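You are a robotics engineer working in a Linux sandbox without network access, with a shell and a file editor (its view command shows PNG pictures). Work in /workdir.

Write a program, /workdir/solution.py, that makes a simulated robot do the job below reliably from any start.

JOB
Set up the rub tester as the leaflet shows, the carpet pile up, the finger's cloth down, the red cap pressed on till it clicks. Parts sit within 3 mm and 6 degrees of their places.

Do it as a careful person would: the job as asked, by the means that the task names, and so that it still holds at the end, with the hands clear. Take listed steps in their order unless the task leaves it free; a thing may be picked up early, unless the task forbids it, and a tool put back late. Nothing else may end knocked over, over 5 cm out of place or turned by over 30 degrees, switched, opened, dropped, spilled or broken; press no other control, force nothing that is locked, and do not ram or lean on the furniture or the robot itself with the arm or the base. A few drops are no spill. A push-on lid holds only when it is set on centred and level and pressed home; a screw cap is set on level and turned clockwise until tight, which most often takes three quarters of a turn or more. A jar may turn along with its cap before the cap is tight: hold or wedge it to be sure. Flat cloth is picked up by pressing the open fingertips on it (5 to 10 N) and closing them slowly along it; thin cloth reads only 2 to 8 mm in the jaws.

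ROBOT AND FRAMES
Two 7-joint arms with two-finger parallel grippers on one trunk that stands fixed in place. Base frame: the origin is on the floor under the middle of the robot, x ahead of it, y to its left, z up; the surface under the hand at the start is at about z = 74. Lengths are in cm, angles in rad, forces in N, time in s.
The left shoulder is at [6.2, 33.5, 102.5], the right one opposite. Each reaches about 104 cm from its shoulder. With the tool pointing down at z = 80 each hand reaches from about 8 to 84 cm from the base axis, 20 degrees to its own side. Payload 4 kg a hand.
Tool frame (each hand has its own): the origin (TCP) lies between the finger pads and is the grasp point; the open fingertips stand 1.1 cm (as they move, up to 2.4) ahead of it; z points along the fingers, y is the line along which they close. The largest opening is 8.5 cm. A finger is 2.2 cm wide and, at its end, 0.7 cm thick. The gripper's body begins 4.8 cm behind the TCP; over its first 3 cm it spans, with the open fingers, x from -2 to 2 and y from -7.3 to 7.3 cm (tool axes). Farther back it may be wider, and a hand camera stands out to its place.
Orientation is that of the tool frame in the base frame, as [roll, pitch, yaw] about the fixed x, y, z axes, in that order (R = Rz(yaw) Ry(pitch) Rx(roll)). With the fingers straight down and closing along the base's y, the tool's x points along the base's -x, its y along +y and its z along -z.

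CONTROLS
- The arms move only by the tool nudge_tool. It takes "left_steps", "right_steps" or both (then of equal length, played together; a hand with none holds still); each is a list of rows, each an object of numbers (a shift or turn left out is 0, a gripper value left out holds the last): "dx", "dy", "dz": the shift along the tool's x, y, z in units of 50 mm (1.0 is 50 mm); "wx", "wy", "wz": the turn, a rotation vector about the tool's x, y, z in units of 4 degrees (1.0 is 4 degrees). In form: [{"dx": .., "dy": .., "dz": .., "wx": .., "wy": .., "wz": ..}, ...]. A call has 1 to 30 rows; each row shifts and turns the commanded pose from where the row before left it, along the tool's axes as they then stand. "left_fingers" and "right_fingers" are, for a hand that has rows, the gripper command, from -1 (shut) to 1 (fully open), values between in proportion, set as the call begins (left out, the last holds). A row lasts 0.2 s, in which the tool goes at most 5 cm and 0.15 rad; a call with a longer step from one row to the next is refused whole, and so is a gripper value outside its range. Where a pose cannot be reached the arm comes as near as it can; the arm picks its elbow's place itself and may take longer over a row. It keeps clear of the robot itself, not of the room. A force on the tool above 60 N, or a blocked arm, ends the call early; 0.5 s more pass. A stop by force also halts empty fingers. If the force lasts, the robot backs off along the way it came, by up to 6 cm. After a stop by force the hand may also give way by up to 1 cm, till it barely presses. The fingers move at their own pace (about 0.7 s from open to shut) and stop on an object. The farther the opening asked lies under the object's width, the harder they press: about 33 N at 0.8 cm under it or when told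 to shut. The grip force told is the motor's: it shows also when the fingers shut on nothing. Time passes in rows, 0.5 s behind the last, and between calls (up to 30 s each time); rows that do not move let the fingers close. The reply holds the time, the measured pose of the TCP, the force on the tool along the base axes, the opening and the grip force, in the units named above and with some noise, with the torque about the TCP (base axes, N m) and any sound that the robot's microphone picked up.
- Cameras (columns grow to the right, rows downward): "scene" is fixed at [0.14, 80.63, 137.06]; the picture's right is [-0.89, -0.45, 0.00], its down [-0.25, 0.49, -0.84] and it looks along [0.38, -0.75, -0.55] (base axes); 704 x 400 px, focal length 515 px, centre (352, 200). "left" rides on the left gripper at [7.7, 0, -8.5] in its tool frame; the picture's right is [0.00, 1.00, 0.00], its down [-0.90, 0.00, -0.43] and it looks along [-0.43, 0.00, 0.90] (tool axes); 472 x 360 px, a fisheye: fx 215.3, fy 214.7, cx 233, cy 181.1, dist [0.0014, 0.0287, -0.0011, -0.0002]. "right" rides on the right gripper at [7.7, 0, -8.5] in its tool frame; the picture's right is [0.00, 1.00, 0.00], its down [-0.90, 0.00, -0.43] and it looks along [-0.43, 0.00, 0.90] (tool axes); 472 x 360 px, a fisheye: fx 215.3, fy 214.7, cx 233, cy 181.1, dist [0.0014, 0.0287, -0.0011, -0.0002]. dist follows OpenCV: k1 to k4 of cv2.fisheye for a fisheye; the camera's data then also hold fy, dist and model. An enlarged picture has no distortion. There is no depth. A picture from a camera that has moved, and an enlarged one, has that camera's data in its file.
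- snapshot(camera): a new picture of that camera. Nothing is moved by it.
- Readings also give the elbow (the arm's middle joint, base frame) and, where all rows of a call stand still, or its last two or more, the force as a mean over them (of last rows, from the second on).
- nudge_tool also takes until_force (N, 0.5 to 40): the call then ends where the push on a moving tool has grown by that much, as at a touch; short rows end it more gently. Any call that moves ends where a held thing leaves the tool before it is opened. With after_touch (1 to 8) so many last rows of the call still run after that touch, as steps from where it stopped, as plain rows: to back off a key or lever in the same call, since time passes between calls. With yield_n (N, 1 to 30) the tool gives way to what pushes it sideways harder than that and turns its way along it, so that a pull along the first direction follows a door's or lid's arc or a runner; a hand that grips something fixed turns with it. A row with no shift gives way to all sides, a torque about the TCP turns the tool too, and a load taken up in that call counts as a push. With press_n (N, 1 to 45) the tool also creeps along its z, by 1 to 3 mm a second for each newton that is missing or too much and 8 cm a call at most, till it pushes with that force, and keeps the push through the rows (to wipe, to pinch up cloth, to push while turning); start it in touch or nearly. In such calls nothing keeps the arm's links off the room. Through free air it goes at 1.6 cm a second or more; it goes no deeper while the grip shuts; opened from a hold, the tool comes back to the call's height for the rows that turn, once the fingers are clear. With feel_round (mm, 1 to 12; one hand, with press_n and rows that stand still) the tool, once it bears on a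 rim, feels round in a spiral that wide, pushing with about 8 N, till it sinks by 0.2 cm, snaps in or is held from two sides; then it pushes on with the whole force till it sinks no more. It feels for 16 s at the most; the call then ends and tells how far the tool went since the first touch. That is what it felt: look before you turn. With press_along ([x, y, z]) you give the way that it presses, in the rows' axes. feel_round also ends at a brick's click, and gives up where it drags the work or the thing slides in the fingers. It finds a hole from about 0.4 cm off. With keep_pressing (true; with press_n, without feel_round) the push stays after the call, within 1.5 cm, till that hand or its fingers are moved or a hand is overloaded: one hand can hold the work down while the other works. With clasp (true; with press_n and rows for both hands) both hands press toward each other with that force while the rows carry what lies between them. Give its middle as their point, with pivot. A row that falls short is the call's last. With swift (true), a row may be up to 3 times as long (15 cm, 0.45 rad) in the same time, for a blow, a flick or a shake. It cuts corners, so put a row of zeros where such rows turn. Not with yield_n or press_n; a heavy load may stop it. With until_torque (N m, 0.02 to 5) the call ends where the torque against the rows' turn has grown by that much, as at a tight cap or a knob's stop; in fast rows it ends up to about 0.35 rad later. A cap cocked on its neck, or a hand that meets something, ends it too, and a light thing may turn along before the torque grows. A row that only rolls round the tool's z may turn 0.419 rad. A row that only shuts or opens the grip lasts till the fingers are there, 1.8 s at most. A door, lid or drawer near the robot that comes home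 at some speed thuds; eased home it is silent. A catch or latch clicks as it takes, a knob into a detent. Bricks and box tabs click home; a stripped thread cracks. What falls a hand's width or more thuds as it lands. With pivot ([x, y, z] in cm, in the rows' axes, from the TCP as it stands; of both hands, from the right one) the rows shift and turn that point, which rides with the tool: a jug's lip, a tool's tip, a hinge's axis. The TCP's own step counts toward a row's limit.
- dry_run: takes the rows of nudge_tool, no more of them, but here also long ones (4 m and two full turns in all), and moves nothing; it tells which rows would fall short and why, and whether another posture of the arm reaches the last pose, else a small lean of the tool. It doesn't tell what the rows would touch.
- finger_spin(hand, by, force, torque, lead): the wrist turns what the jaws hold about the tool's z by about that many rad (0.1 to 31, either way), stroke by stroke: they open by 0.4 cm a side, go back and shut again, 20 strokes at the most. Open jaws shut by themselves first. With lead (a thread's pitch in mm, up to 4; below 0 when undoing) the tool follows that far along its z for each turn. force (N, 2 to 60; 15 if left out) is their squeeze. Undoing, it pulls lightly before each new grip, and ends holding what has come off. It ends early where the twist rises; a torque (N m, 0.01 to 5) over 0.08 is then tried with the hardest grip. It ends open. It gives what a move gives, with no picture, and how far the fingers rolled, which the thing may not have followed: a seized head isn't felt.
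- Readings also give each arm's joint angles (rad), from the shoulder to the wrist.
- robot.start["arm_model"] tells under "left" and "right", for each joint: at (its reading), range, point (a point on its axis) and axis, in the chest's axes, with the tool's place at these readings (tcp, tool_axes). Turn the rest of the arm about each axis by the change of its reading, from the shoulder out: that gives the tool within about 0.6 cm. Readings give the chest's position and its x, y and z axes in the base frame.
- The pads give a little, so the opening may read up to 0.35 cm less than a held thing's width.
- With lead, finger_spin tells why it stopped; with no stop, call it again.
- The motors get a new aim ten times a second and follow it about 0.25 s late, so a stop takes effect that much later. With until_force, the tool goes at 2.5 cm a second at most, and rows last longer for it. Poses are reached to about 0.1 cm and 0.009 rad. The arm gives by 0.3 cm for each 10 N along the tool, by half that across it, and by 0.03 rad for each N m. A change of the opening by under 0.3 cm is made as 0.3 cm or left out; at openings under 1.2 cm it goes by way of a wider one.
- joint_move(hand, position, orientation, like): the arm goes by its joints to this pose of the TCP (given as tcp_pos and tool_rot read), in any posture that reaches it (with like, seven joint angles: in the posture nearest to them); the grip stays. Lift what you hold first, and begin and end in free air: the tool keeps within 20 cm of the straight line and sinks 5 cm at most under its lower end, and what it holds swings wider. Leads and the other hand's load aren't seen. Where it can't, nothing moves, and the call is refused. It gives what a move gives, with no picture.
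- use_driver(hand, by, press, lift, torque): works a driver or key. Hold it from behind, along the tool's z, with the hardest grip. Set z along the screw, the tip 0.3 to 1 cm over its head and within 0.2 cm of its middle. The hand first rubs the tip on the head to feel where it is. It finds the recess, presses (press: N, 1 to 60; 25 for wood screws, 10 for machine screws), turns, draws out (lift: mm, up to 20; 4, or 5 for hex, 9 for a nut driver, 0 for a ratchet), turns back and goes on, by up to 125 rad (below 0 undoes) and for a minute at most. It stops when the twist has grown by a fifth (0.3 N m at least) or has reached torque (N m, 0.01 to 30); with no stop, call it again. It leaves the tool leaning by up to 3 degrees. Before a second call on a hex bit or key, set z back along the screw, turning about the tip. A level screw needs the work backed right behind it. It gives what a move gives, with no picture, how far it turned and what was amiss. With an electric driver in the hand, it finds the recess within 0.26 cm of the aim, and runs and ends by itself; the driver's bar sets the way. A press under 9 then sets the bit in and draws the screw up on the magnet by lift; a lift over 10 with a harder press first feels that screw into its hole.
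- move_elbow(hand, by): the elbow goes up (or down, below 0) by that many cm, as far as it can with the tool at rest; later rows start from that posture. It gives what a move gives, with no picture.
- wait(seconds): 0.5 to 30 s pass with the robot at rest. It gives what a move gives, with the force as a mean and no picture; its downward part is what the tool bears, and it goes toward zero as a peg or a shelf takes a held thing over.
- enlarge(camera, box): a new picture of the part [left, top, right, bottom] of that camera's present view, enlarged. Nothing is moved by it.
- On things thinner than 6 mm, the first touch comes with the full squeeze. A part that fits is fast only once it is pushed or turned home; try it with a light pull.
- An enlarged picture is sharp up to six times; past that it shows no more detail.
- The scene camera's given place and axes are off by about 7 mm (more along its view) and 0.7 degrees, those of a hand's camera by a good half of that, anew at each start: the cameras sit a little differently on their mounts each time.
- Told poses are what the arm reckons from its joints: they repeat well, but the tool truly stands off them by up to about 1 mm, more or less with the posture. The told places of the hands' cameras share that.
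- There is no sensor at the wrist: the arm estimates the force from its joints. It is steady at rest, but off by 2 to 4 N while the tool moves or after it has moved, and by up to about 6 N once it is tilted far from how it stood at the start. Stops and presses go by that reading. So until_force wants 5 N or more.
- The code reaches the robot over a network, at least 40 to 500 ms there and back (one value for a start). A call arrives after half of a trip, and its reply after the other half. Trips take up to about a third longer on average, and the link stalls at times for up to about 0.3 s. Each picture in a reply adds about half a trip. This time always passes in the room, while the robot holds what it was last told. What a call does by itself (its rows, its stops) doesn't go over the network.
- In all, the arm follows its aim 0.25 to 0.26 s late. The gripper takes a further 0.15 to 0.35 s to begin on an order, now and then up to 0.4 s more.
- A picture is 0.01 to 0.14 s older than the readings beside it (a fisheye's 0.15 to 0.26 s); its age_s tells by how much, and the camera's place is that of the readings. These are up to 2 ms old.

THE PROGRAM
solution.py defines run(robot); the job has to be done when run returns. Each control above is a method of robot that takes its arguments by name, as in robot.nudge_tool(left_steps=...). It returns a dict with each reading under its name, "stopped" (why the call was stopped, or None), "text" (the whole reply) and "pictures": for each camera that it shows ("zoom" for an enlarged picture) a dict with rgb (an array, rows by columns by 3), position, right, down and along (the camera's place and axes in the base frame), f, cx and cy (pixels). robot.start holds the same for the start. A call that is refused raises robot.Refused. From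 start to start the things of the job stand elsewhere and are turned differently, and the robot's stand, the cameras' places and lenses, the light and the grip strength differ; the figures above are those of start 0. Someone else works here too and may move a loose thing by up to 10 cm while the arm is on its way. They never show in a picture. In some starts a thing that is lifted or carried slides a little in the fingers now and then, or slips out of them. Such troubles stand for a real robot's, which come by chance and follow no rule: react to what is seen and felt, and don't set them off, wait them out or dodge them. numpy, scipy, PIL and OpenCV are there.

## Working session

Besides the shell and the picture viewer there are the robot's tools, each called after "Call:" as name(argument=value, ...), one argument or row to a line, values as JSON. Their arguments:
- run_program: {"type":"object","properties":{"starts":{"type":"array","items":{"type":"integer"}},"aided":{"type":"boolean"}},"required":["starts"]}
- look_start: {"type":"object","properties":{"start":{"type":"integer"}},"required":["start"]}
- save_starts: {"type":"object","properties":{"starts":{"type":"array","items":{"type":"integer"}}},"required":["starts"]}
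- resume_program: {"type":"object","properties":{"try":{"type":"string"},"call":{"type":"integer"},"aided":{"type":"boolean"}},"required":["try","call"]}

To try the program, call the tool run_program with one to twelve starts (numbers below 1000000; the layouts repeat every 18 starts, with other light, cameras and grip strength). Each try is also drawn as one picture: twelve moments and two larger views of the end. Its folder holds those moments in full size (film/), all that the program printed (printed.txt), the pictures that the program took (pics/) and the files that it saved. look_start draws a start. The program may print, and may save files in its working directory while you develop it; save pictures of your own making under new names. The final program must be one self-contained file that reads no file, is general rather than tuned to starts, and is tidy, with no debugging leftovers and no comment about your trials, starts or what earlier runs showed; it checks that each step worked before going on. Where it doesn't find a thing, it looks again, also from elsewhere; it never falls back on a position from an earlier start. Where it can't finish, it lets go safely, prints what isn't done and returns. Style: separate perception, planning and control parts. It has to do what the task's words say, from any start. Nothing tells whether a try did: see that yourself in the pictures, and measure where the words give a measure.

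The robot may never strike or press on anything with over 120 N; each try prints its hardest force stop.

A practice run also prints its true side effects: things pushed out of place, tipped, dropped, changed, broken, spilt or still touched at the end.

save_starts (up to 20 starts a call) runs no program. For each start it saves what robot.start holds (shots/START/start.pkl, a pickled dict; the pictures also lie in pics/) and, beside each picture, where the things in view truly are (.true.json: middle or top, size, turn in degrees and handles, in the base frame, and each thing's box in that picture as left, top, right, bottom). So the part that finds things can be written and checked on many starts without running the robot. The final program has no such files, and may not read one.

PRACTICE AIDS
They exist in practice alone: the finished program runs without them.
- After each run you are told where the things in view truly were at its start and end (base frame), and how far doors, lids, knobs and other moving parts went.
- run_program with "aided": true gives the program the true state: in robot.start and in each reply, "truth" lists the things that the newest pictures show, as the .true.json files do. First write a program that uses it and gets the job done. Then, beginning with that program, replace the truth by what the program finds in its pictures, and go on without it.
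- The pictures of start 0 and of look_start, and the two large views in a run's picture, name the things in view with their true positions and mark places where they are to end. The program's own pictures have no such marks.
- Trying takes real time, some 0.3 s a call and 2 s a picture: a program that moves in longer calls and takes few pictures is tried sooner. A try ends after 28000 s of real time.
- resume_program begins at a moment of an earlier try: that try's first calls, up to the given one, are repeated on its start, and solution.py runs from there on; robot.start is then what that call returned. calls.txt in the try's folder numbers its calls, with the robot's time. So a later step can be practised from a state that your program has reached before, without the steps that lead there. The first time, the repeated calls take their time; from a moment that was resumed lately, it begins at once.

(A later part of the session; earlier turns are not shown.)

```bash
cd /workdir && sed -n 310,420p src/c_perception.py
```

```text
        turns, places = frames[:, :3, :3].transpose(0, 2, 1), frames[:, None, :3, 3]
        eyes = ((self.picture.eye - places) @ frames[:, :3, :3])[:, 0]
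        points, outward, fronts = self.shape.outline(eyes, every)
        shows = (fronts == 1) | ((fronts == 2) & (self.shape.radii[::every] < 0.1))
        which, edge = np.nonzero(shows)
        points, outward = (points @ turns + places)[shows], (outward @ turns)[shows]
        pixels, seen = self.sees(points)
        which, edge, points, outward, pixels = (a[seen] for a in (which, edge, points, outward, pixels))
        out = (self.picture.pixels(points + 0.05 * outward) - pixels) / 0.05
        scale = np.linalg.norm(out, axis=1)
        u, v = unit(out).T
        blur = max(1.0, round(0.6 * slack * np.median(scale))) if len(scale) else 1.0
        if blur not in self.layers:
            self.layers[blur] = blurred(self.edges, blur) * max(1.0, blur / 1.5)
        there = sample(self.layers[blur], pixels)
        edged = np.clip(there[:, 0] * (u * u - v * v) + there[:, 1] * 2 * u * v, -0.3, 1)
        paints, radii = self.shape.paints[::every][edge], self.shape.radii[::every][edge, None]
        mirrors = ((paints == STEEL) | (self.shape.colour == "grey")) & (radii[:, 0] > 0.1)
        inner, outer = (np.choose(paints, [*sample(self.gaps, pixels + by * out).T, 0])
                        for by in (-0.1 - 0.3 * radii * mirrors[:, None], 0.15 + slack))
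        tinted = np.exp(-inner / (slack * scale)) - 0.7 * (outer < 0.5) - 0.3
        tinted = np.where(mirrors, np.maximum(tinted, 0), tinted)
        outlined = fronts[which, edge] == 1
        gains = np.where(outlined, edged - 0.3 + tinted, 0.6 * edged - 0.1)
        sums = [np.bincount(which, weights, len(frames)) for weights in (gains, outlined)]
        return every * self.shape.step * np.array(sums)

    def facing(self, body):
        """The cosine between the body's upright axis and the way to the eye."""
        return unit(self.picture.eye - body.middle) @ body.frame[:3, 2]

    def shows_backing(self, carpet):
        """Votes for the carpet's backing being where this pose has its pile."""
        face = apply(carpet.frame, grid(within(6, 0.5), within(2, 0.5), [0.4]).reshape(-1, 3))
        face = face[self.sees(face)[1]]
        return self.facing(carpet) * (self.picture.coloured("tan", face).sum()
                                      - self.picture.coloured("purple", face).sum())

    def shows_bore(self, cap):
        """Votes for the cap's dark bore being where this pose has its top."""
        facing = self.facing(cap)
        end = (facing > 0) * cap.shape.size[2] * Z
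        pixels, seen = self.sees(apply(cap.frame, end + np.r_[0.2 * around(12), 0.85 * around(12)]))
        if abs(facing) < 0.3 or seen.mean() < 0.8:
            return 0
        centre, rim = np.median(sample(self.picture.rgb, pixels)[:, 0].reshape(2, -1), axis=1)
        return facing ** 3 * (0.7 - centre / max(rim, 1))


class Search:
    """Looks for a shape in some pictures, among other bodies that are known."""

    def __init__(self, shape, pictures, others, bench_z, held=False):
        self.shape, self.pictures, self.others, self.bench_z = shape, pictures, others, bench_z
        self.views = [View(picture, shape, others) for picture in pictures]
        self.walls = [body for body in others if body.shape is LEAFLET]
        self.ground = None if held else Relief(set(others) - set(self.walls), bench_z, margin=0.5)
        self.play = np.repeat([0.045, 0.005 * held], 3)
        levers = np.linalg.norm(shape.size * (1 - np.eye(3)), axis=1) / 2.5
        self.steps = np.r_[1, 1, 1, 1 / levers] * [1, 1, 1, 1, 1, not shape.round]

    def judge(self, frames, slack):
        """For each pose: its score, and the length of its outline that the pictures show."""
        skins = apply(frames, self.shape.skin[::5])
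        sums = np.zeros((2, len(frames)))
        for view in self.views:
            if view.picture.lens.holds(view.picture.pixels(skins[::7, ::3])).any():
                sums += view.score(frames, slack)
        sums[0] -= 20 * np.maximum(0, self.bench_z - skins[..., 2].min(axis=1) - slack)
        for wall in self.walls:
            sums[0] += 20 * np.minimum(0, wall.distance(skins).min(axis=1) + slack)
        if self.ground:
            sums[0] -= 8 * np.maximum(0, self.ground.height_of(skins) - slack - 0.2)
        return sums

    def score(self, frames, slack):
        return self.judge(frames, slack)[0]

    def best(self, frames, slack, count):
        """The best of these poses, each unlike those before it."""
        scores = self.score(frames, slack)
        marks = apply(frames, self.shape.landmarks)
        chosen = []
        while len(chosen) < count and scores.max() > -np.inf:
            chosen.append(np.argmax(scores))
            scores[np.abs(marks - marks[chosen[-1]]).max(axis=(1, 2)) < 1.5 * slack] = -np.inf
        return frames[chosen]

    def climb(self, frames, freedom, slack, count, flips=()):
        """Improves poses by random steps that get ever finer, keeping ever fewer of them."""
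        while slack > 0.12:
            turned = [moved(self.shape, frames, np.r_[0, 0, 0, np.pi * axis]) for axis in flips]
            frames = self.best(np.concatenate([frames, *turned]), slack, count)
            tries = int(np.clip(15 * freedom.sum() ** 2 / len(frames), 12, 5 * freedom.sum()))
            for _ in range(3):
                changes = RANDOM.normal(size=(len(frames), tries, 6)) * self.steps * freedom
                changes *= slack * np.linspace(0, 1, tries)[:, None]
                trials = moved(self.shape, frames[:, None], changes)
                scores = self.score(trials.reshape(-1, 4, 4), slack).reshape(len(frames), -1)
                frames = trials[np.arange(len(frames)), scores.argmax(axis=1)]
            slack, count = 0.7 * slack, max(3, count // 2)
        return frames

    def sighting(self, frame, freedom):
        """The pose fitted to the edges near this one."""
        spread = np.clip(0.15 * self.steps * freedom, self.play, np.repeat([0.15, 0.05], 3))
        body, support = refine(Body(self.shape, frame), self.pictures, spread, self.others)
        test = {CARPET.shape: View.shows_backing, CAP.shape: View.shows_bore}.get(self.shape)
        if test and sum(test(view, body) for view in self.views) > 0:
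            body = Body(self.shape, moved(self.shape, body.frame, np.r_[0, 0, 0, np.pi * X]))
        return Sighting(body, support, *self.judge(body.frame[None], 0.12)[:, 0])
```

```bash
cd /workdir && cat src/d_planning.py
```

```text
# ======================================================================================
# Planning
# ======================================================================================

DOWN = pose(turn=np.pi * Y)
FULL_OPENING = 8.5
MOST_LEAN, MOST_SLANT = 1.1, 0.75


def hovering(place, yaw):
    """The tool pointing down at a place; at a yaw of 0 its camera is toward the robot."""
    return pose(place, yaw * Z) @ DOWN


def backward(tool):
    """The steepest way up that keeps what is between the jaws between them."""
    return unit(Z - tool[2, 1] * tool[:3, 1])


def hand_points(opening):
    return np.r_[gripper_shape(round(opening, 1)).skin[::2], WRIST.skin]


class Reach:
    """What an arm can reach, and the ways by which it gets there."""

    def __init__(self, shoulder):
        self.shoulder = shoulder

    def bearing(self, tools):
        return np.arctan2(tools[..., 1, 3] - self.shoulder[1], tools[..., 0, 3] - self.shoulder[0])

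    def winding(self, tools):
        """The tool's yaw against the arm's bearing, which the last joint has to make up."""
        up = tools @ DOWN
        yaw = np.arctan2(up[..., 1, 0] - up[..., 0, 1], up[..., 0, 0] + up[..., 1, 1])
        return (yaw - self.bearing(tools) - 0.2) % (2 * np.pi)

    def allows(self, tools):
        """Whether the wrist, the bend in it, and the last joint are within their ranges."""
        way = tools[..., :3, 3] - 31 * tools[..., :3, 2] - self.shoulder
        far, winding = np.linalg.norm(way, axis=-1), self.winding(tools)
        droop = np.arccos(np.clip((far ** 2 + 31.4 ** 2 - 42.1 ** 2) / (2 * 31.4 * far), -1, 1))
        slope = (np.arcsin(way[..., 2] / far) - droop)[..., None]
        forearm = np.cos(slope) * unit(way * [1, 1, 0]) + np.sin(slope) * Z
        bend = np.arccos(np.clip((forearm * tools[..., :3, 2]).sum(axis=-1), -1, 1))
        return (28 < far) & (far < 72) & (bend < 1.95) & (0.55 < winding) & (winding < 5.7)

    def strain(self, tools):
        """The cost of leaning the tool; infinite where it leans too far or is out of reach."""
        lean = np.arccos(np.clip(-tools[..., 2, 2], -1, 1))
        slant = np.arcsin(np.clip(np.abs(tools[..., 2, 1]), 0, 1))
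        possible = (lean < MOST_LEAN) & (slant < MOST_SLANT) & self.allows(tools)
        return np.where(possible, 3 * lean ** 2 + lean + 2 * slant, np.inf)

    def line(self, start, goal, step, turn=0.13):
        """Poses along a straight line, turning the way that the wrist's range allows."""
        spin = (self.winding(goal) + self.bearing(goal)
                - self.winding(start) - self.bearing(start))
        lean = turn_of(inverse(start) @ pose(turn=-spin * Z) @ goal)
        way = goal[:3, 3] - start[:3, 3]
        count = int(1 + max(np.linalg.norm(way) / step, (abs(spin) + np.linalg.norm(lean)) / turn))
        shares = np.arange(1, count + 1)[:, None] / count
        poses = pose(turn=shares * spin * Z) @ start @ pose(turn=shares * lean)
        poses[:, :3, 3] = start[:3, 3] + shares * way
        return list(poses)


@dataclass
class Transfer:
    """A way to take a part, and where to set it."""
    part: Part
    grip: Grip
    start: np.ndarray   # the part's pose
    target: np.ndarray  # the pose it is to have
    grasp: np.ndarray   # the tool's pose in the part's frame
    opening: float      # with which the jaws come down
    seats: bool         # whether the target is the part's seat

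    @property
    def stops(self):
        take, put = self.start @ self.grasp, self.target @ self.grasp
        return [shifted(take, 8 * Z), take, shifted(take, 8 * Z), shifted(put, 6 * Z), put,
                put @ pose(-4 * Z)]


@dataclass
class Slide:
    """A way to slide a part out of a tight spot with the shut fingertips."""
    touch: np.ndarray   # the tool's pose where it begins
    way: np.ndarray
    presses: bool       # whether they press on top of the part, or else push it from behind
    opening = 0.0

    @property
    def stops(self):
        return [shifted(self.touch, 8 * Z), self.touch, shifted(self.touch, self.way)]


def grasp_at(part, grip, axes, point, frames):
    """The tool's pose at a point, drawn back from whatever the part rests on in these poses.

    Returns the pose and how far it was drawn back; infinity where the pads lose the point.
    """
    tip = fingertip(grip.width)
    grasp = first = pose(point) @ axes @ pose((0.5 - tip) * Z)
    jaws = grid(1.1 * BOTH, (grip.width / 2 + 0.8) * BOTH, [tip]).reshape(-1, 3)
    for up in (frame[2, :3] for frame in frames):
        lack = (part.shape.skin @ up).min() + 0.17 - (apply(grasp, jaws) @ up).min()
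        way = up - (up @ grip.axis) * grip.axis
        grasp = shifted(grasp, max(0, lack) * way / (way @ up))
    across, _, ahead = apply(inverse(grasp), point)
    holds = abs(across) < 1.3 and ahead < tip + (-0.1 if part.shape.round else 0.15)
    return grasp, np.linalg.norm(grasp[:3, 3] - first[:3, 3]) if holds else np.inf


class Planner:
    """Plans for one part, or for the empty hand, in the scene as it is now known."""

    def __init__(self, scene, reach, part=None, frame=None):
        """A frame puts the part somewhere else than where it is, to plan ahead from there."""
        self.scene, self.reach, self.part = scene, reach, part
        self.body = part and (scene.bodies[part.name] if frame is None else Body(part.shape, frame))
        self.obstacles = scene.others(part and part.name) + [Body(RIG, scene.origin)]
        self.gaps = {}

    def passage(self, start, goal, points, floor, margin):
        """A way from over one pose to over another, like a string drawn taut over all between."""
        path = np.array([start, *self.reach.line(start, goal, 2.0)])
        relief = Relief(self.obstacles, floor, margin=2.5)
        needs = path[:, 2, 3] + margin - relief.height_of(apply(path, points))
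        needs[[0, -1]] = np.maximum(needs[[0, -1]], path[[0, -1], 2, 3])
        index = np.arange(len(path))
        chords = [np.interp(index, (i, k), (needs[i], needs[k]), left=0, right=0)
                  for i, k in itertools.combinations(index, 2)]
        return list(map(at_height, path, np.max(chords, axis=0)))

    def clearance(self, tool, opening):
        """The least gap between the hand and the obstacles, as it comes down to a pose."""
        key = tool.round(2).tobytes(), opening
        if key not in self.gaps:
            gripper = Body(gripper_shape(round(opening, 1)), tool)
            wrist = Body(WRIST, tool).shifted(-0.5 * Z)
            bodies = gripper, gripper.shifted(3 * backward(tool)), wrist
            sunk = min(gripper.bottom, wrist.bottom) < self.scene.bench_z + 0.1
            self.gaps[key] = 0.0 if sunk else min(body.gap(self.obstacles) for body in bodies)
        return self.gaps[key]

    def can_put(self, grip, tool):
        return self.reach.strain(tool) < np.inf and self.clearance(tool, grip.width + 0.8) > 0.05

    def opening_for(self, grip, tool):
        """The best opening with which to come down on the part, and its cost."""
        options = [(np.inf, None)]
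        for spare, cost in ((2.2, 0.0), (0.9, 0.5)):
            opening = min(grip.width + spare, FULL_OPENING)
            if (gap := self.clearance(tool, opening)) > 0.15:
                options.append((cost + 3 * max(0, 0.9 - gap), opening))
        cost, opening = min(options, key=lambda option: option[0])
        closing = Body(gripper_shape(round(grip.width + 0.6, 1)), tool)
        if opening and closing.gap([self.body]) > 0.1 and closing.gap(self.obstacles) > 0.05:
            return opening, cost
        return None, np.inf

    def options(self, grips, targets, seats):
        """All pairs of a take and a put that the arm can turn to, each after its cost."""
        starts = likenesses(self.part, self.body.frame)
        frames, costs = (np.array(each) for each in zip(*targets))
        pitches = pose(turn=np.radians(np.arange(0, 360, 15))[:, None] * Y)
        for grip in grips:
            across = pose(turn=np.pi / 2 * np.cross(Y, grip.axis))
            turns = np.concatenate([across @ pose(turn=side * Z) @ pitches for side in (0, np.pi)])
            for point in grip.points:
                takes, puts = (ends[:, None] @ pose(point) @ turns for ends in (starts, frames))
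                windings = self.reach.winding(takes)[:, None], self.reach.winding(puts)
                cost = (self.reach.strain(takes)[:, None] + self.reach.strain(puts)
                        + 0.05 * np.abs(windings[0] - windings[1]) - 0.03 * windings[1]
                        + costs[:, None] + 0.4 * np.linalg.norm(point - self.part.shape.centre))
                if seats:
                    cost[:, puts[..., 2, 2] > -0.95] = np.inf
                for i, j, k in np.argwhere(cost < np.inf):
                    yield cost[i, j, k], (grip, turns[k], point, (starts[i], frames[j]))

    def transfers(self, grips, targets, seats, whim):
        """Yields the transfers to these targets that touch nothing, the cheapest first."""
        numbers = itertools.count()
        queue = [(cost + whim * RANDOM.random(), next(numbers), option)
                 for cost, option in (self.options(grips, targets, seats) if targets else ())]
        heapq.heapify(queue)
        while queue:
            cost, _, option = heapq.heappop(queue)
            if isinstance(option, Transfer):
                yield option
                continue
            grip, *_, (start, target) = option
            grasp, drawn = grasp_at(self.part, *option)
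            if drawn == np.inf or not self.reach.allows(start @ grasp):
                continue
            opening, tightness = self.opening_for(grip, start @ grasp)
            if opening and self.can_put(grip, target @ grasp):
                heapq.heappush(queue, (cost + drawn + tightness, next(numbers), Transfer(
                    self.part, grip, start, target, grasp, opening, seats)))

    def room_around(self, points):
        """How much bare bench there is around each set of points, short of its front edge."""
        relief = Relief(self.obstacles, self.scene.bench_z, margin=0)
        to_edge = (points - self.scene.origin[:3, 3]) @ self.scene.origin[:3, 1] - FRONT_Y
        return np.minimum(relief.room[relief.cells(points)], to_edge).min(axis=-1)

    def rests(self, turns):
        """Poses on clear bench, with their costs, for these turns from upright."""
        scene, shape, rests = self.scene, self.part.shape, []
        spots = grid(within(26, 2) + 14, within(8, 2) - 17, [0]).reshape(-1, 3)
        costs = 0.03 * np.linalg.norm(spots - [12, -14, 0], axis=1)
        costs += 0.02 * np.linalg.norm(apply(scene.origin, spots) - self.body.middle, axis=1)
        for turn, quarter in itertools.product(turns, range(4)):
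            places = scene.origin @ pose(spots, quarter * np.pi / 2 * Z)
            turned = pose(turn=turn) @ pose(-shape.centre)
            outline = np.r_[shape.skin[::7] - shape.centre, apply(turned, shape.skin[::7])]
            room = self.room_around(apply(places, outline))
            totals = costs + 0.6 * np.maximum(0, 6 - room) + np.linalg.norm(turn)
            for index in np.argsort(totals)[[0, 3, 9]]:
                if room[index] > 2:
                    body = Body(shape, places[index] @ turned).on_level(scene.bench_z)
                    rests.append((body.frame, totals[index]))
        return rests

    def ways_upright(self, whim):
        return self.transfers(self.part.grips, self.rests((0 * Z, *self.part.topples)), False, whim)

    def slide_from(self, tips, way, presses):
        """The first slide from one of these places of the fingertips that touches nothing else."""
        for tip, yaw in itertools.product(tips, (-np.pi / 2, np.pi / 2, np.pi)):
            touch = hovering(tip + fingertip(0) * Z, yaw)
            if (Body(gripper_shape(0), touch).shifted(0.8 * presses * Z).gap([self.body]) > 0.1
                    and all(self.reach.allows(tool) and self.clearance(tool, 0) > 0.2
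                            for tool in (shifted(touch, share * way) for share in (0, 0.5, 1, 0.2)))):
                return Slide(touch, way, presses)
        return None

    def push(self, way):
        """A push toward the part's middle, as low down as there is room for."""
        body, ahead = self.body, unit(way)
        offsets = body.cover - body.middle
        in_line = np.abs(offsets @ np.cross(Z, ahead)) < 1
        rear = body.middle + (offsets[in_line] @ ahead).min() * ahead
        heights = np.arange(body.bottom + 0.25, body.cover[in_line, 2].max() - 0.3, 0.4)
        tips = [np.r_[(rear - back * ahead)[:2], z] for z in heights for back in (1.7, 2.7)]
        return self.slide_from(tips, way + 1.5 * ahead, presses=False)

    def drag(self, way):
        """A drag from the part's top, as near its middle as there is room for."""
        body, top = self.body, Relief([self.body], self.scene.bench_z, margin=0)
        shares = np.c_[RANDOM.uniform(-0.35, 0.35, 30), RANDOM.uniform(-0.4, 0.4, (30, 2))]
        tips = apply(body.frame, body.shape.centre + shares * body.shape.size)
        tips[:, 2] = top.tops[top.cells(tips)]
        tips = sorted(tips[tips[:, 2] > self.scene.bench_z + 0.5],
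                      key=lambda tip: np.linalg.norm((tip - body.middle)[:2]))
        return self.slide_from(tips, way, presses=True)

    def slides(self, whim):
        """Yields ways to slide the part toward bare bench without running it into anything."""
        body, ways = self.body, 6 * around(16)
        least = min(0, body.gap(self.obstacles)) - 0.15
        rooms = self.room_around(body.skin[::7, None] + ways[:, None, None])
        merits = (rooms.clip(max=4).mean(axis=1) - 0.05 * ways @ self.scene.origin[:3, 1]
                  + whim * RANDOM.random(len(ways)))
        for way in ways[np.argsort(-merits)]:
            if all(body.shifted(share * way).gap(self.obstacles) > least for share in (0.2, 0.5, 1)):
                if slide := self.push(way) or self.drag(way):
                    yield slide

    def moves(self, seats, whim):
        """Yields ways to bring the part on: to its seat, upright, onto a side, or just out.

        The whim is how much chance may add to a cost, so that a failed way isn't repeated.
        """
        part = self.part
        if seats:
            seat = [(self.scene.seat_of(part).frame, 0.0)]
            yield from itertools.islice(self.transfers(part.grips[:1], seat, True, whim), 8)
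        yield from itertools.islice(self.ways_upright(whim), 12)
        sides = self.rests(part.sides)
        ahead = [(frame, cost) for frame, cost in sides
                 if any(Planner(self.scene, self.reach, part, frame).ways_upright(0))]
        for rests in (ahead, sides):
            yield from itertools.islice(self.transfers(part.grips, rests, False, whim), 12)
        yield from self.slides(whim)

    def way_out(self):
        """The shortest shift after which nothing is over the part."""
        for way in np.concatenate([[0 * X]] + [far * around(12) for far in (2, 4, 7)]):
            steps = [share * way + 0.4 * Z for share in (0.3, 0.6, 1)]
            steps += [way + up * Z for up in (1, 2, 3, 4)]
            if all(self.body.shifted(step).gap(self.obstacles) > -0.2 for step in steps):
                return way
        return 0 * X

    def blocker(self):
        """The topmost other part that lies on this one or over its seat, or None."""
        scene, part, blockers = self.scene, self.part, []
        for other in PARTS:
            if other in scene.fitted and PARTS.index(other) < PARTS.index(part):
                continue
            if other is not part and other.name in scene.bodies:
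                body = scene.bodies[other.name]
                relief = Relief([body], scene.bench_z - 1, margin=0)
                if any(body.middle[2] > below.middle[2] and relief.height_of(below.cover) < -0.3
                       for below in (self.body, scene.seat_of(part))):
                    blockers.append(other)
        return max(blockers, key=lambda other: scene.bodies[other.name].middle[2], default=None)
```

```bash
cd /workdir && sed -n 1,300p src/e_control.py
```

```text
# ======================================================================================
# Control
# ======================================================================================

class Setback(Exception):
    """A step didn't go as planned."""


class Hand:
    """One arm with its gripper and camera."""

    def __init__(self, robot, side):
        self.robot, self.side = robot, side
        model = robot.start["arm_model"][side]
        self.reach = Reach(np.add(robot.start["chest position"], model["point"][1]))
        self.limits = np.array(model["range"])
        self.heard = ""
        self._read(robot.start)
        self.camera = Camera(robot.start["pictures"][side], self.tool)

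    def _read(self, reply):
        turn = Rotation.from_euler("xyz", reply[f"{self.side}_tool_rot"]).as_rotvec()
        self.tool = pose(reply[f"{self.side}_tcp_pos"], turn)
        self.opening = reply[f"{self.side}_opening"]
        self.joints = np.array(reply[f"{self.side}_joint angles"])
        self.force = np.array(reply[f"{self.side}_wrist_force"])
        self.holds = reply[f"{self.side}_grip_force"] > 5 and self.opening > 0.4
        self.heard += f" {reply.get('heard', '')}"
        self.resting = False
        return reply

    @property
    def twisted(self):
        """Whether the wrist has flipped over, or a joint is near its end."""
        return (self.joints[5] < 0 or abs(self.joints[4]) > 1.8
                or np.abs(self.limits - self.joints[:, None]).min() < 0.05)

    def _rows(self, poses):
        changes = [inverse(last) @ here for last, here in zip([self.tool, *poses], poses)]
        return [dict(zip(("dx", "dy", "dz", "wx", "wy", "wz"),
                         np.r_[change[:3, 3] / 5, np.degrees(turn_of(change)) / 4].tolist()))
                for change in changes]

    def _lines(self, goals, *steps):
        return [here for start, goal in zip([self.tool, *goals], goals)
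                for here in self.reach.line(start, goal, *steps)]

    def reaches(self, goals):
        """Whether the arm could go through these poses from where it is."""
        rows = self._rows(self._lines(goals, 20.0, 0.8))
        reply = self.robot.dry_run(**{f"{self.side}_steps": rows})
        return f"{self.side} hand would fall short" not in reply

    def play(self, poses, opening=None, **options):
        """Goes through poses until they end or it is stopped, and tells what stopped it."""
        if opening is not None:
            options[f"{self.side}_fingers"] = float(np.clip(2 * opening / FULL_OPENING - 1, -1, 1))
        rows = self._rows(poses)
        for first in range(0, len(rows), 30):
            options[f"{self.side}_steps"] = rows[first:first + 30]
            if stopped := self._read(self.robot.nudge_tool(**options))["stopped"]:
                return stopped
        return None

    def move(self, *goals, step=3.0, **options):
        """Goes straight from pose to pose through free air."""
        if stopped := self.play(self._lines(goals, step), **options):
            raise Setback(stopped)
        error = inverse(self.tool) @ goals[-1]
        if np.linalg.norm(error[:3, 3]) > 1.5 or np.linalg.norm(turn_of(error)) > 0.15:
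            raise Setback("the arm fell short")

    def unwind(self, goal):
        """Goes to a pose by its joints, into the posture with the elbow up and the wrist free."""
        roll = {"left": -1.5, "right": 1.5}[self.side]
        angles = Rotation.from_matrix(goal[:3, :3]).as_euler("xyz")
        self._read(self.robot.joint_move(
            hand=self.side, position=goal[:3, 3].tolist(), orientation=angles.tolist(),
            like=[0.0, 0.2, 0.0, 1.7, 0.0, 1.3, roll]))

    def feel(self, goal, force, step=0.3):
        """Goes slowly toward a pose, and tells whether a touch stopped it or held it back."""
        stopped = self.play(self._lines([goal], step), until_force=force)
        self.rest()
        lag = inverse(goal) @ self.tool
        held_back = not stopped and 0.35 < np.linalg.norm(lag[:3, 3]) < 4
        if held_back:
            self.play([self.tool @ lag])
            self.rest()
        return bool(stopped) or held_back

    def settle(self, goal):
        """Takes out what friction in the joints leaves of a move's error."""
        for _ in range(4):
            self.rest()
            error = inverse(self.tool) @ goal
            if np.linalg.norm(error[:2, 3]) < 0.035 and np.linalg.norm(turn_of(error)) < 0.004:
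                break
            self.move(goal, step=0.5)

    def jaws(self, opening):
        self.play([self.tool] * 4, opening=opening)
        self.rest()

    def rest(self):
        """Waits until the tool and the fingers stand still."""
        for _ in range(4):
            if self.resting:
                break
            before = np.r_[self.tool[:3, 3], self.opening / 3]
            self._read(self.robot.wait(seconds=0.5))
            self.resting = np.linalg.norm(np.r_[self.tool[:3, 3], self.opening / 3] - before) < 0.04

    def snapshot(self):
        self.rest()
        data = self.robot.snapshot(camera=self.side)["pictures"][self.side]
        return Picture(data, self.camera, self.tool, self.opening)

    def enlarge(self, boxes):
        self.rest()
        return [Picture(self.robot.enlarge(camera=self.side, box=box)["pictures"]["zoom"],
                        self.camera, self.tool, self.opening) for box in boxes]

    def look(self, *bodies, margin=1.0):
        """Enlarged pictures of these bodies and what is right around them."""
        self.rest()
        points = np.concatenate([body.skin[::3] + margin * way
                                 for body in bodies for way in around(4)])
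        return self.enlarge(self.camera.boxes(self.tool, points))


class Job:
    """Finds the parts and fits them to the tester, one after the other."""

    BENCH_Z = 74.0
    SEATED = 0.28
    MOST_TRIES = 20
    # Passes over the bench: the hand's yaw, and the places from which it looks.
    PASSES = ((-np.pi / 2, [(42, 34), (42, 10), (42, -14)]),
              (np.pi / 2, [(52, 6), (52, 30), (52, 54)]),
              (np.pi, [(56, 48), (56, 22), (54, -4)]))
    HOME = hovering((42, 34, 106), -np.pi / 2)

    def __init__(self, robot):
        self.hand, self.idle = Hand(robot, "left"), Hand(robot, "right")
        self.mishaps = (Setback, robot.Refused)
        self.scene = None
        self.troubled = False   # whether the last step failed
        self.handled = None     # the part that the last step was about
        self.carried = None     # the transfer that is under way
        self.clicked = False    # whether the cap has
        self.doubted = []       # the parts that the last look at the finished tester missed
        self.surveyed = False   # whether nothing was moved since the last survey
        self.tries = Counter()  # how many steps each part has taken; None counts the others

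    @property
    def due(self):
        """The part to fit next; None before the tester is found, and when all are fitted."""
        return self.scene and next((part for part in PARTS if part not in self.scene.fitted), None)

    def run(self):
        """Works until all is done or nothing more can be, and returns the parts left undone."""
        while self.tries[self.due] < (self.MOST_TRIES if self.due else 6):
            self.tries[self.due] += 1
            try:
                if self.scene is None:
                    self.prepare()
                elif self.troubled:
                    self.recover()
                self.troubled = False
                if self.advance():
                    break
            except self.mishaps as mishap:
                note("SETBACK", mishap, self.hand.tool[:3, 3])
                self.troubled = True
        with contextlib.suppress(*self.mishaps):
            self.withdraw()
        fitted = self.scene.fitted if self.scene else ()
        return [part for part in PARTS if part not in fitted or part in self.doubted]

    # ---- moving about ----

    def planner(self, part=None):
        return Planner(self.scene, self.hand.reach, part)

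    def travel(self, goal, opening=FULL_OPENING):
        """Takes the empty hand to a pose, or as near above it as it passes freely."""
        hand, scene = self.hand, self.scene
        if hand.twisted:
            self.untwist()
        if scene is None:
            return hand.move(goal, opening=opening)
        floor = max([scene.bench_z, *(scene.bodies[part.name].top for part in scene.loose)])
        points = np.r_[hand_points(FULL_OPENING), hand_points(0)]
        lifted, *onward = self.planner().passage(hand.tool, goal, points, floor, margin=1.5)
        if lifted[2, 3] > hand.tool[2, 3] + 0.3:
            hand.move(lifted, step=2.0)
        return hand.move(*onward, opening=opening)

    def untwist(self):
        """Brings the arm back into its usual posture, high up and away from the leaflet."""
        hand, (x, _, z) = self.hand, self.HOME[:3, 3]
        above = at_height(hand.tool, z)
        with contextlib.suppress(Setback):
            hand.move(above, shifted(above, min(0, x - above[0, 3]) * X), step=2.0)
        note("untwist", hand.tool[:3, 3], hand.joints)
        hand.unwind(self.HOME)

    def release(self, width):
        """Opens the jaws a little and draws them off."""
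        hand = self.hand
        hand.jaws(min(width + 0.8, FULL_OPENING))
        self.carried = None
        hand.move(hand.tool @ pose(-4 * Z), step=1.0)

    def withdraw(self):
        """Puts back whatever is still held, and raises the hand well clear of the bench."""
        hand, transfer = self.hand, self.carried
        hand.rest()
        if transfer and hand.holds:
            self.carried = None
            back = transfer.start @ transfer.grasp
            with contextlib.suppress(*self.mishaps):
                self.carry(transfer, back)
                hand.feel(shifted(back, -1.5 * Z), force=6)
        if hand.tool[2, 3] < self.BENCH_Z + 20:
            with contextlib.suppress(Setback):
                self.release(hand.opening)
                hand.move(at_height(hand.tool, self.BENCH_Z + 25), step=2.0)
        self.carried = None

    # ---- looking ----

    def survey(self, passes):
        pictures = []
        for yaw, places in passes:
            for place in places:
                self.travel(hovering((*place, self.BENCH_Z + 25), yaw))
                pictures += self.hand.enlarge([[45, 10, 245, 210], [221, 10, 421, 210]])
        return pictures

    def prepare(self):
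        """Parks the other arm, finds the tester, calibrates on it, and finds the parts."""
        self.idle.unwind(hovering((35, -38, 110), -np.pi / 2))
        self.withdraw()
        self.hand.unwind(self.HOME)
        pictures = self.survey(self.PASSES if self.troubled else self.PASSES[:2])
        tester = find_tester(pictures, self.BENCH_Z)
        if tester is None:
            raise Setback("the tester isn't to be seen")
        self.scene = Scene(self.calibrate(tester, pictures))
        self.review(pictures, thorough=False)

    def calibrate(self, tester, pictures):
        """Finds how the camera sits on the hand, from the tester's look and its height."""
        hand, yaw, views = self.hand, yaw_of(tester.frame), []
        for x, turn in ((12, np.pi), (13, 0)):
            hand.move(hovering(apply(tester.frame, (x, 0, 15)), yaw + turn))
            views += hand.look(tester)
        tester, support = fit_mount(tester, pictures + views, reach=15)
        note("calibrated", 0.0, support, tester.frame[:3, 3], np.degrees(yaw_of(tester.frame)), hand.camera.mount[:3, 3], [round(refine(tester, [p], np.zeros(6) + 1e-4)[1], 2) for p in views])
        if support < 0.8:
            raise Setback("the tester doesn't look as it should")
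        on_bed = hovering(apply(tester.frame, (BED_X, 0, BED_Z + fingertip(2.0))), yaw)
        hand.move(at_height(on_bed, hand.tool[2, 3]), opening=2.0)
        hand.move(shifted(on_bed, 3 * Z))
        if not hand.feel(shifted(on_bed, -3 * Z), force=6, step=0.2):
            raise Setback("the tester's bed isn't where it was seen")
        note("touch", hand.tool[2, 3] - on_bed[2, 3])
        return shift_mount(hand.camera, hand.tool, tester, (hand.tool[2, 3] - on_bed[2, 3]) * Z)

    def review(self, pictures, thorough):
        """Brings the scene up to date, looking closer where these pictures aren't enough."""
        scene = self.scene
        for part in scene.review(pictures, thorough):
            if thorough or not (part.name in scene.bodies and scene.stands(scene.bodies[part.name])):
                self.track_down(part, pictures)
        self.surveyed = True

    def track_down(self, part, pictures):
        """Looks closely where a part seems to be, then at its seat, then for it from elsewhere."""
        scene, refuted = self.scene, []
        for attempt in range(3):
            if attempt:
                scene.locate_anywhere(part, pictures, but=refuted)
            if seeming := scene.bodies.get(part.name):
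                if self.inspect(part, seeming):
                    return
                refuted.append(seeming.middle)
            if not attempt:
                if self.inspect(part, scene.seat_of(part)):
                    return
                pictures = pictures + self.survey(self.PASSES[2:])

    def inspect(self, part, body):
        """Looks closely from three sides where a part may be; tells whether it is found there."""
        hand, scene, pictures = self.hand, self.scene, []
        scene.bodies[part.name] = body
```

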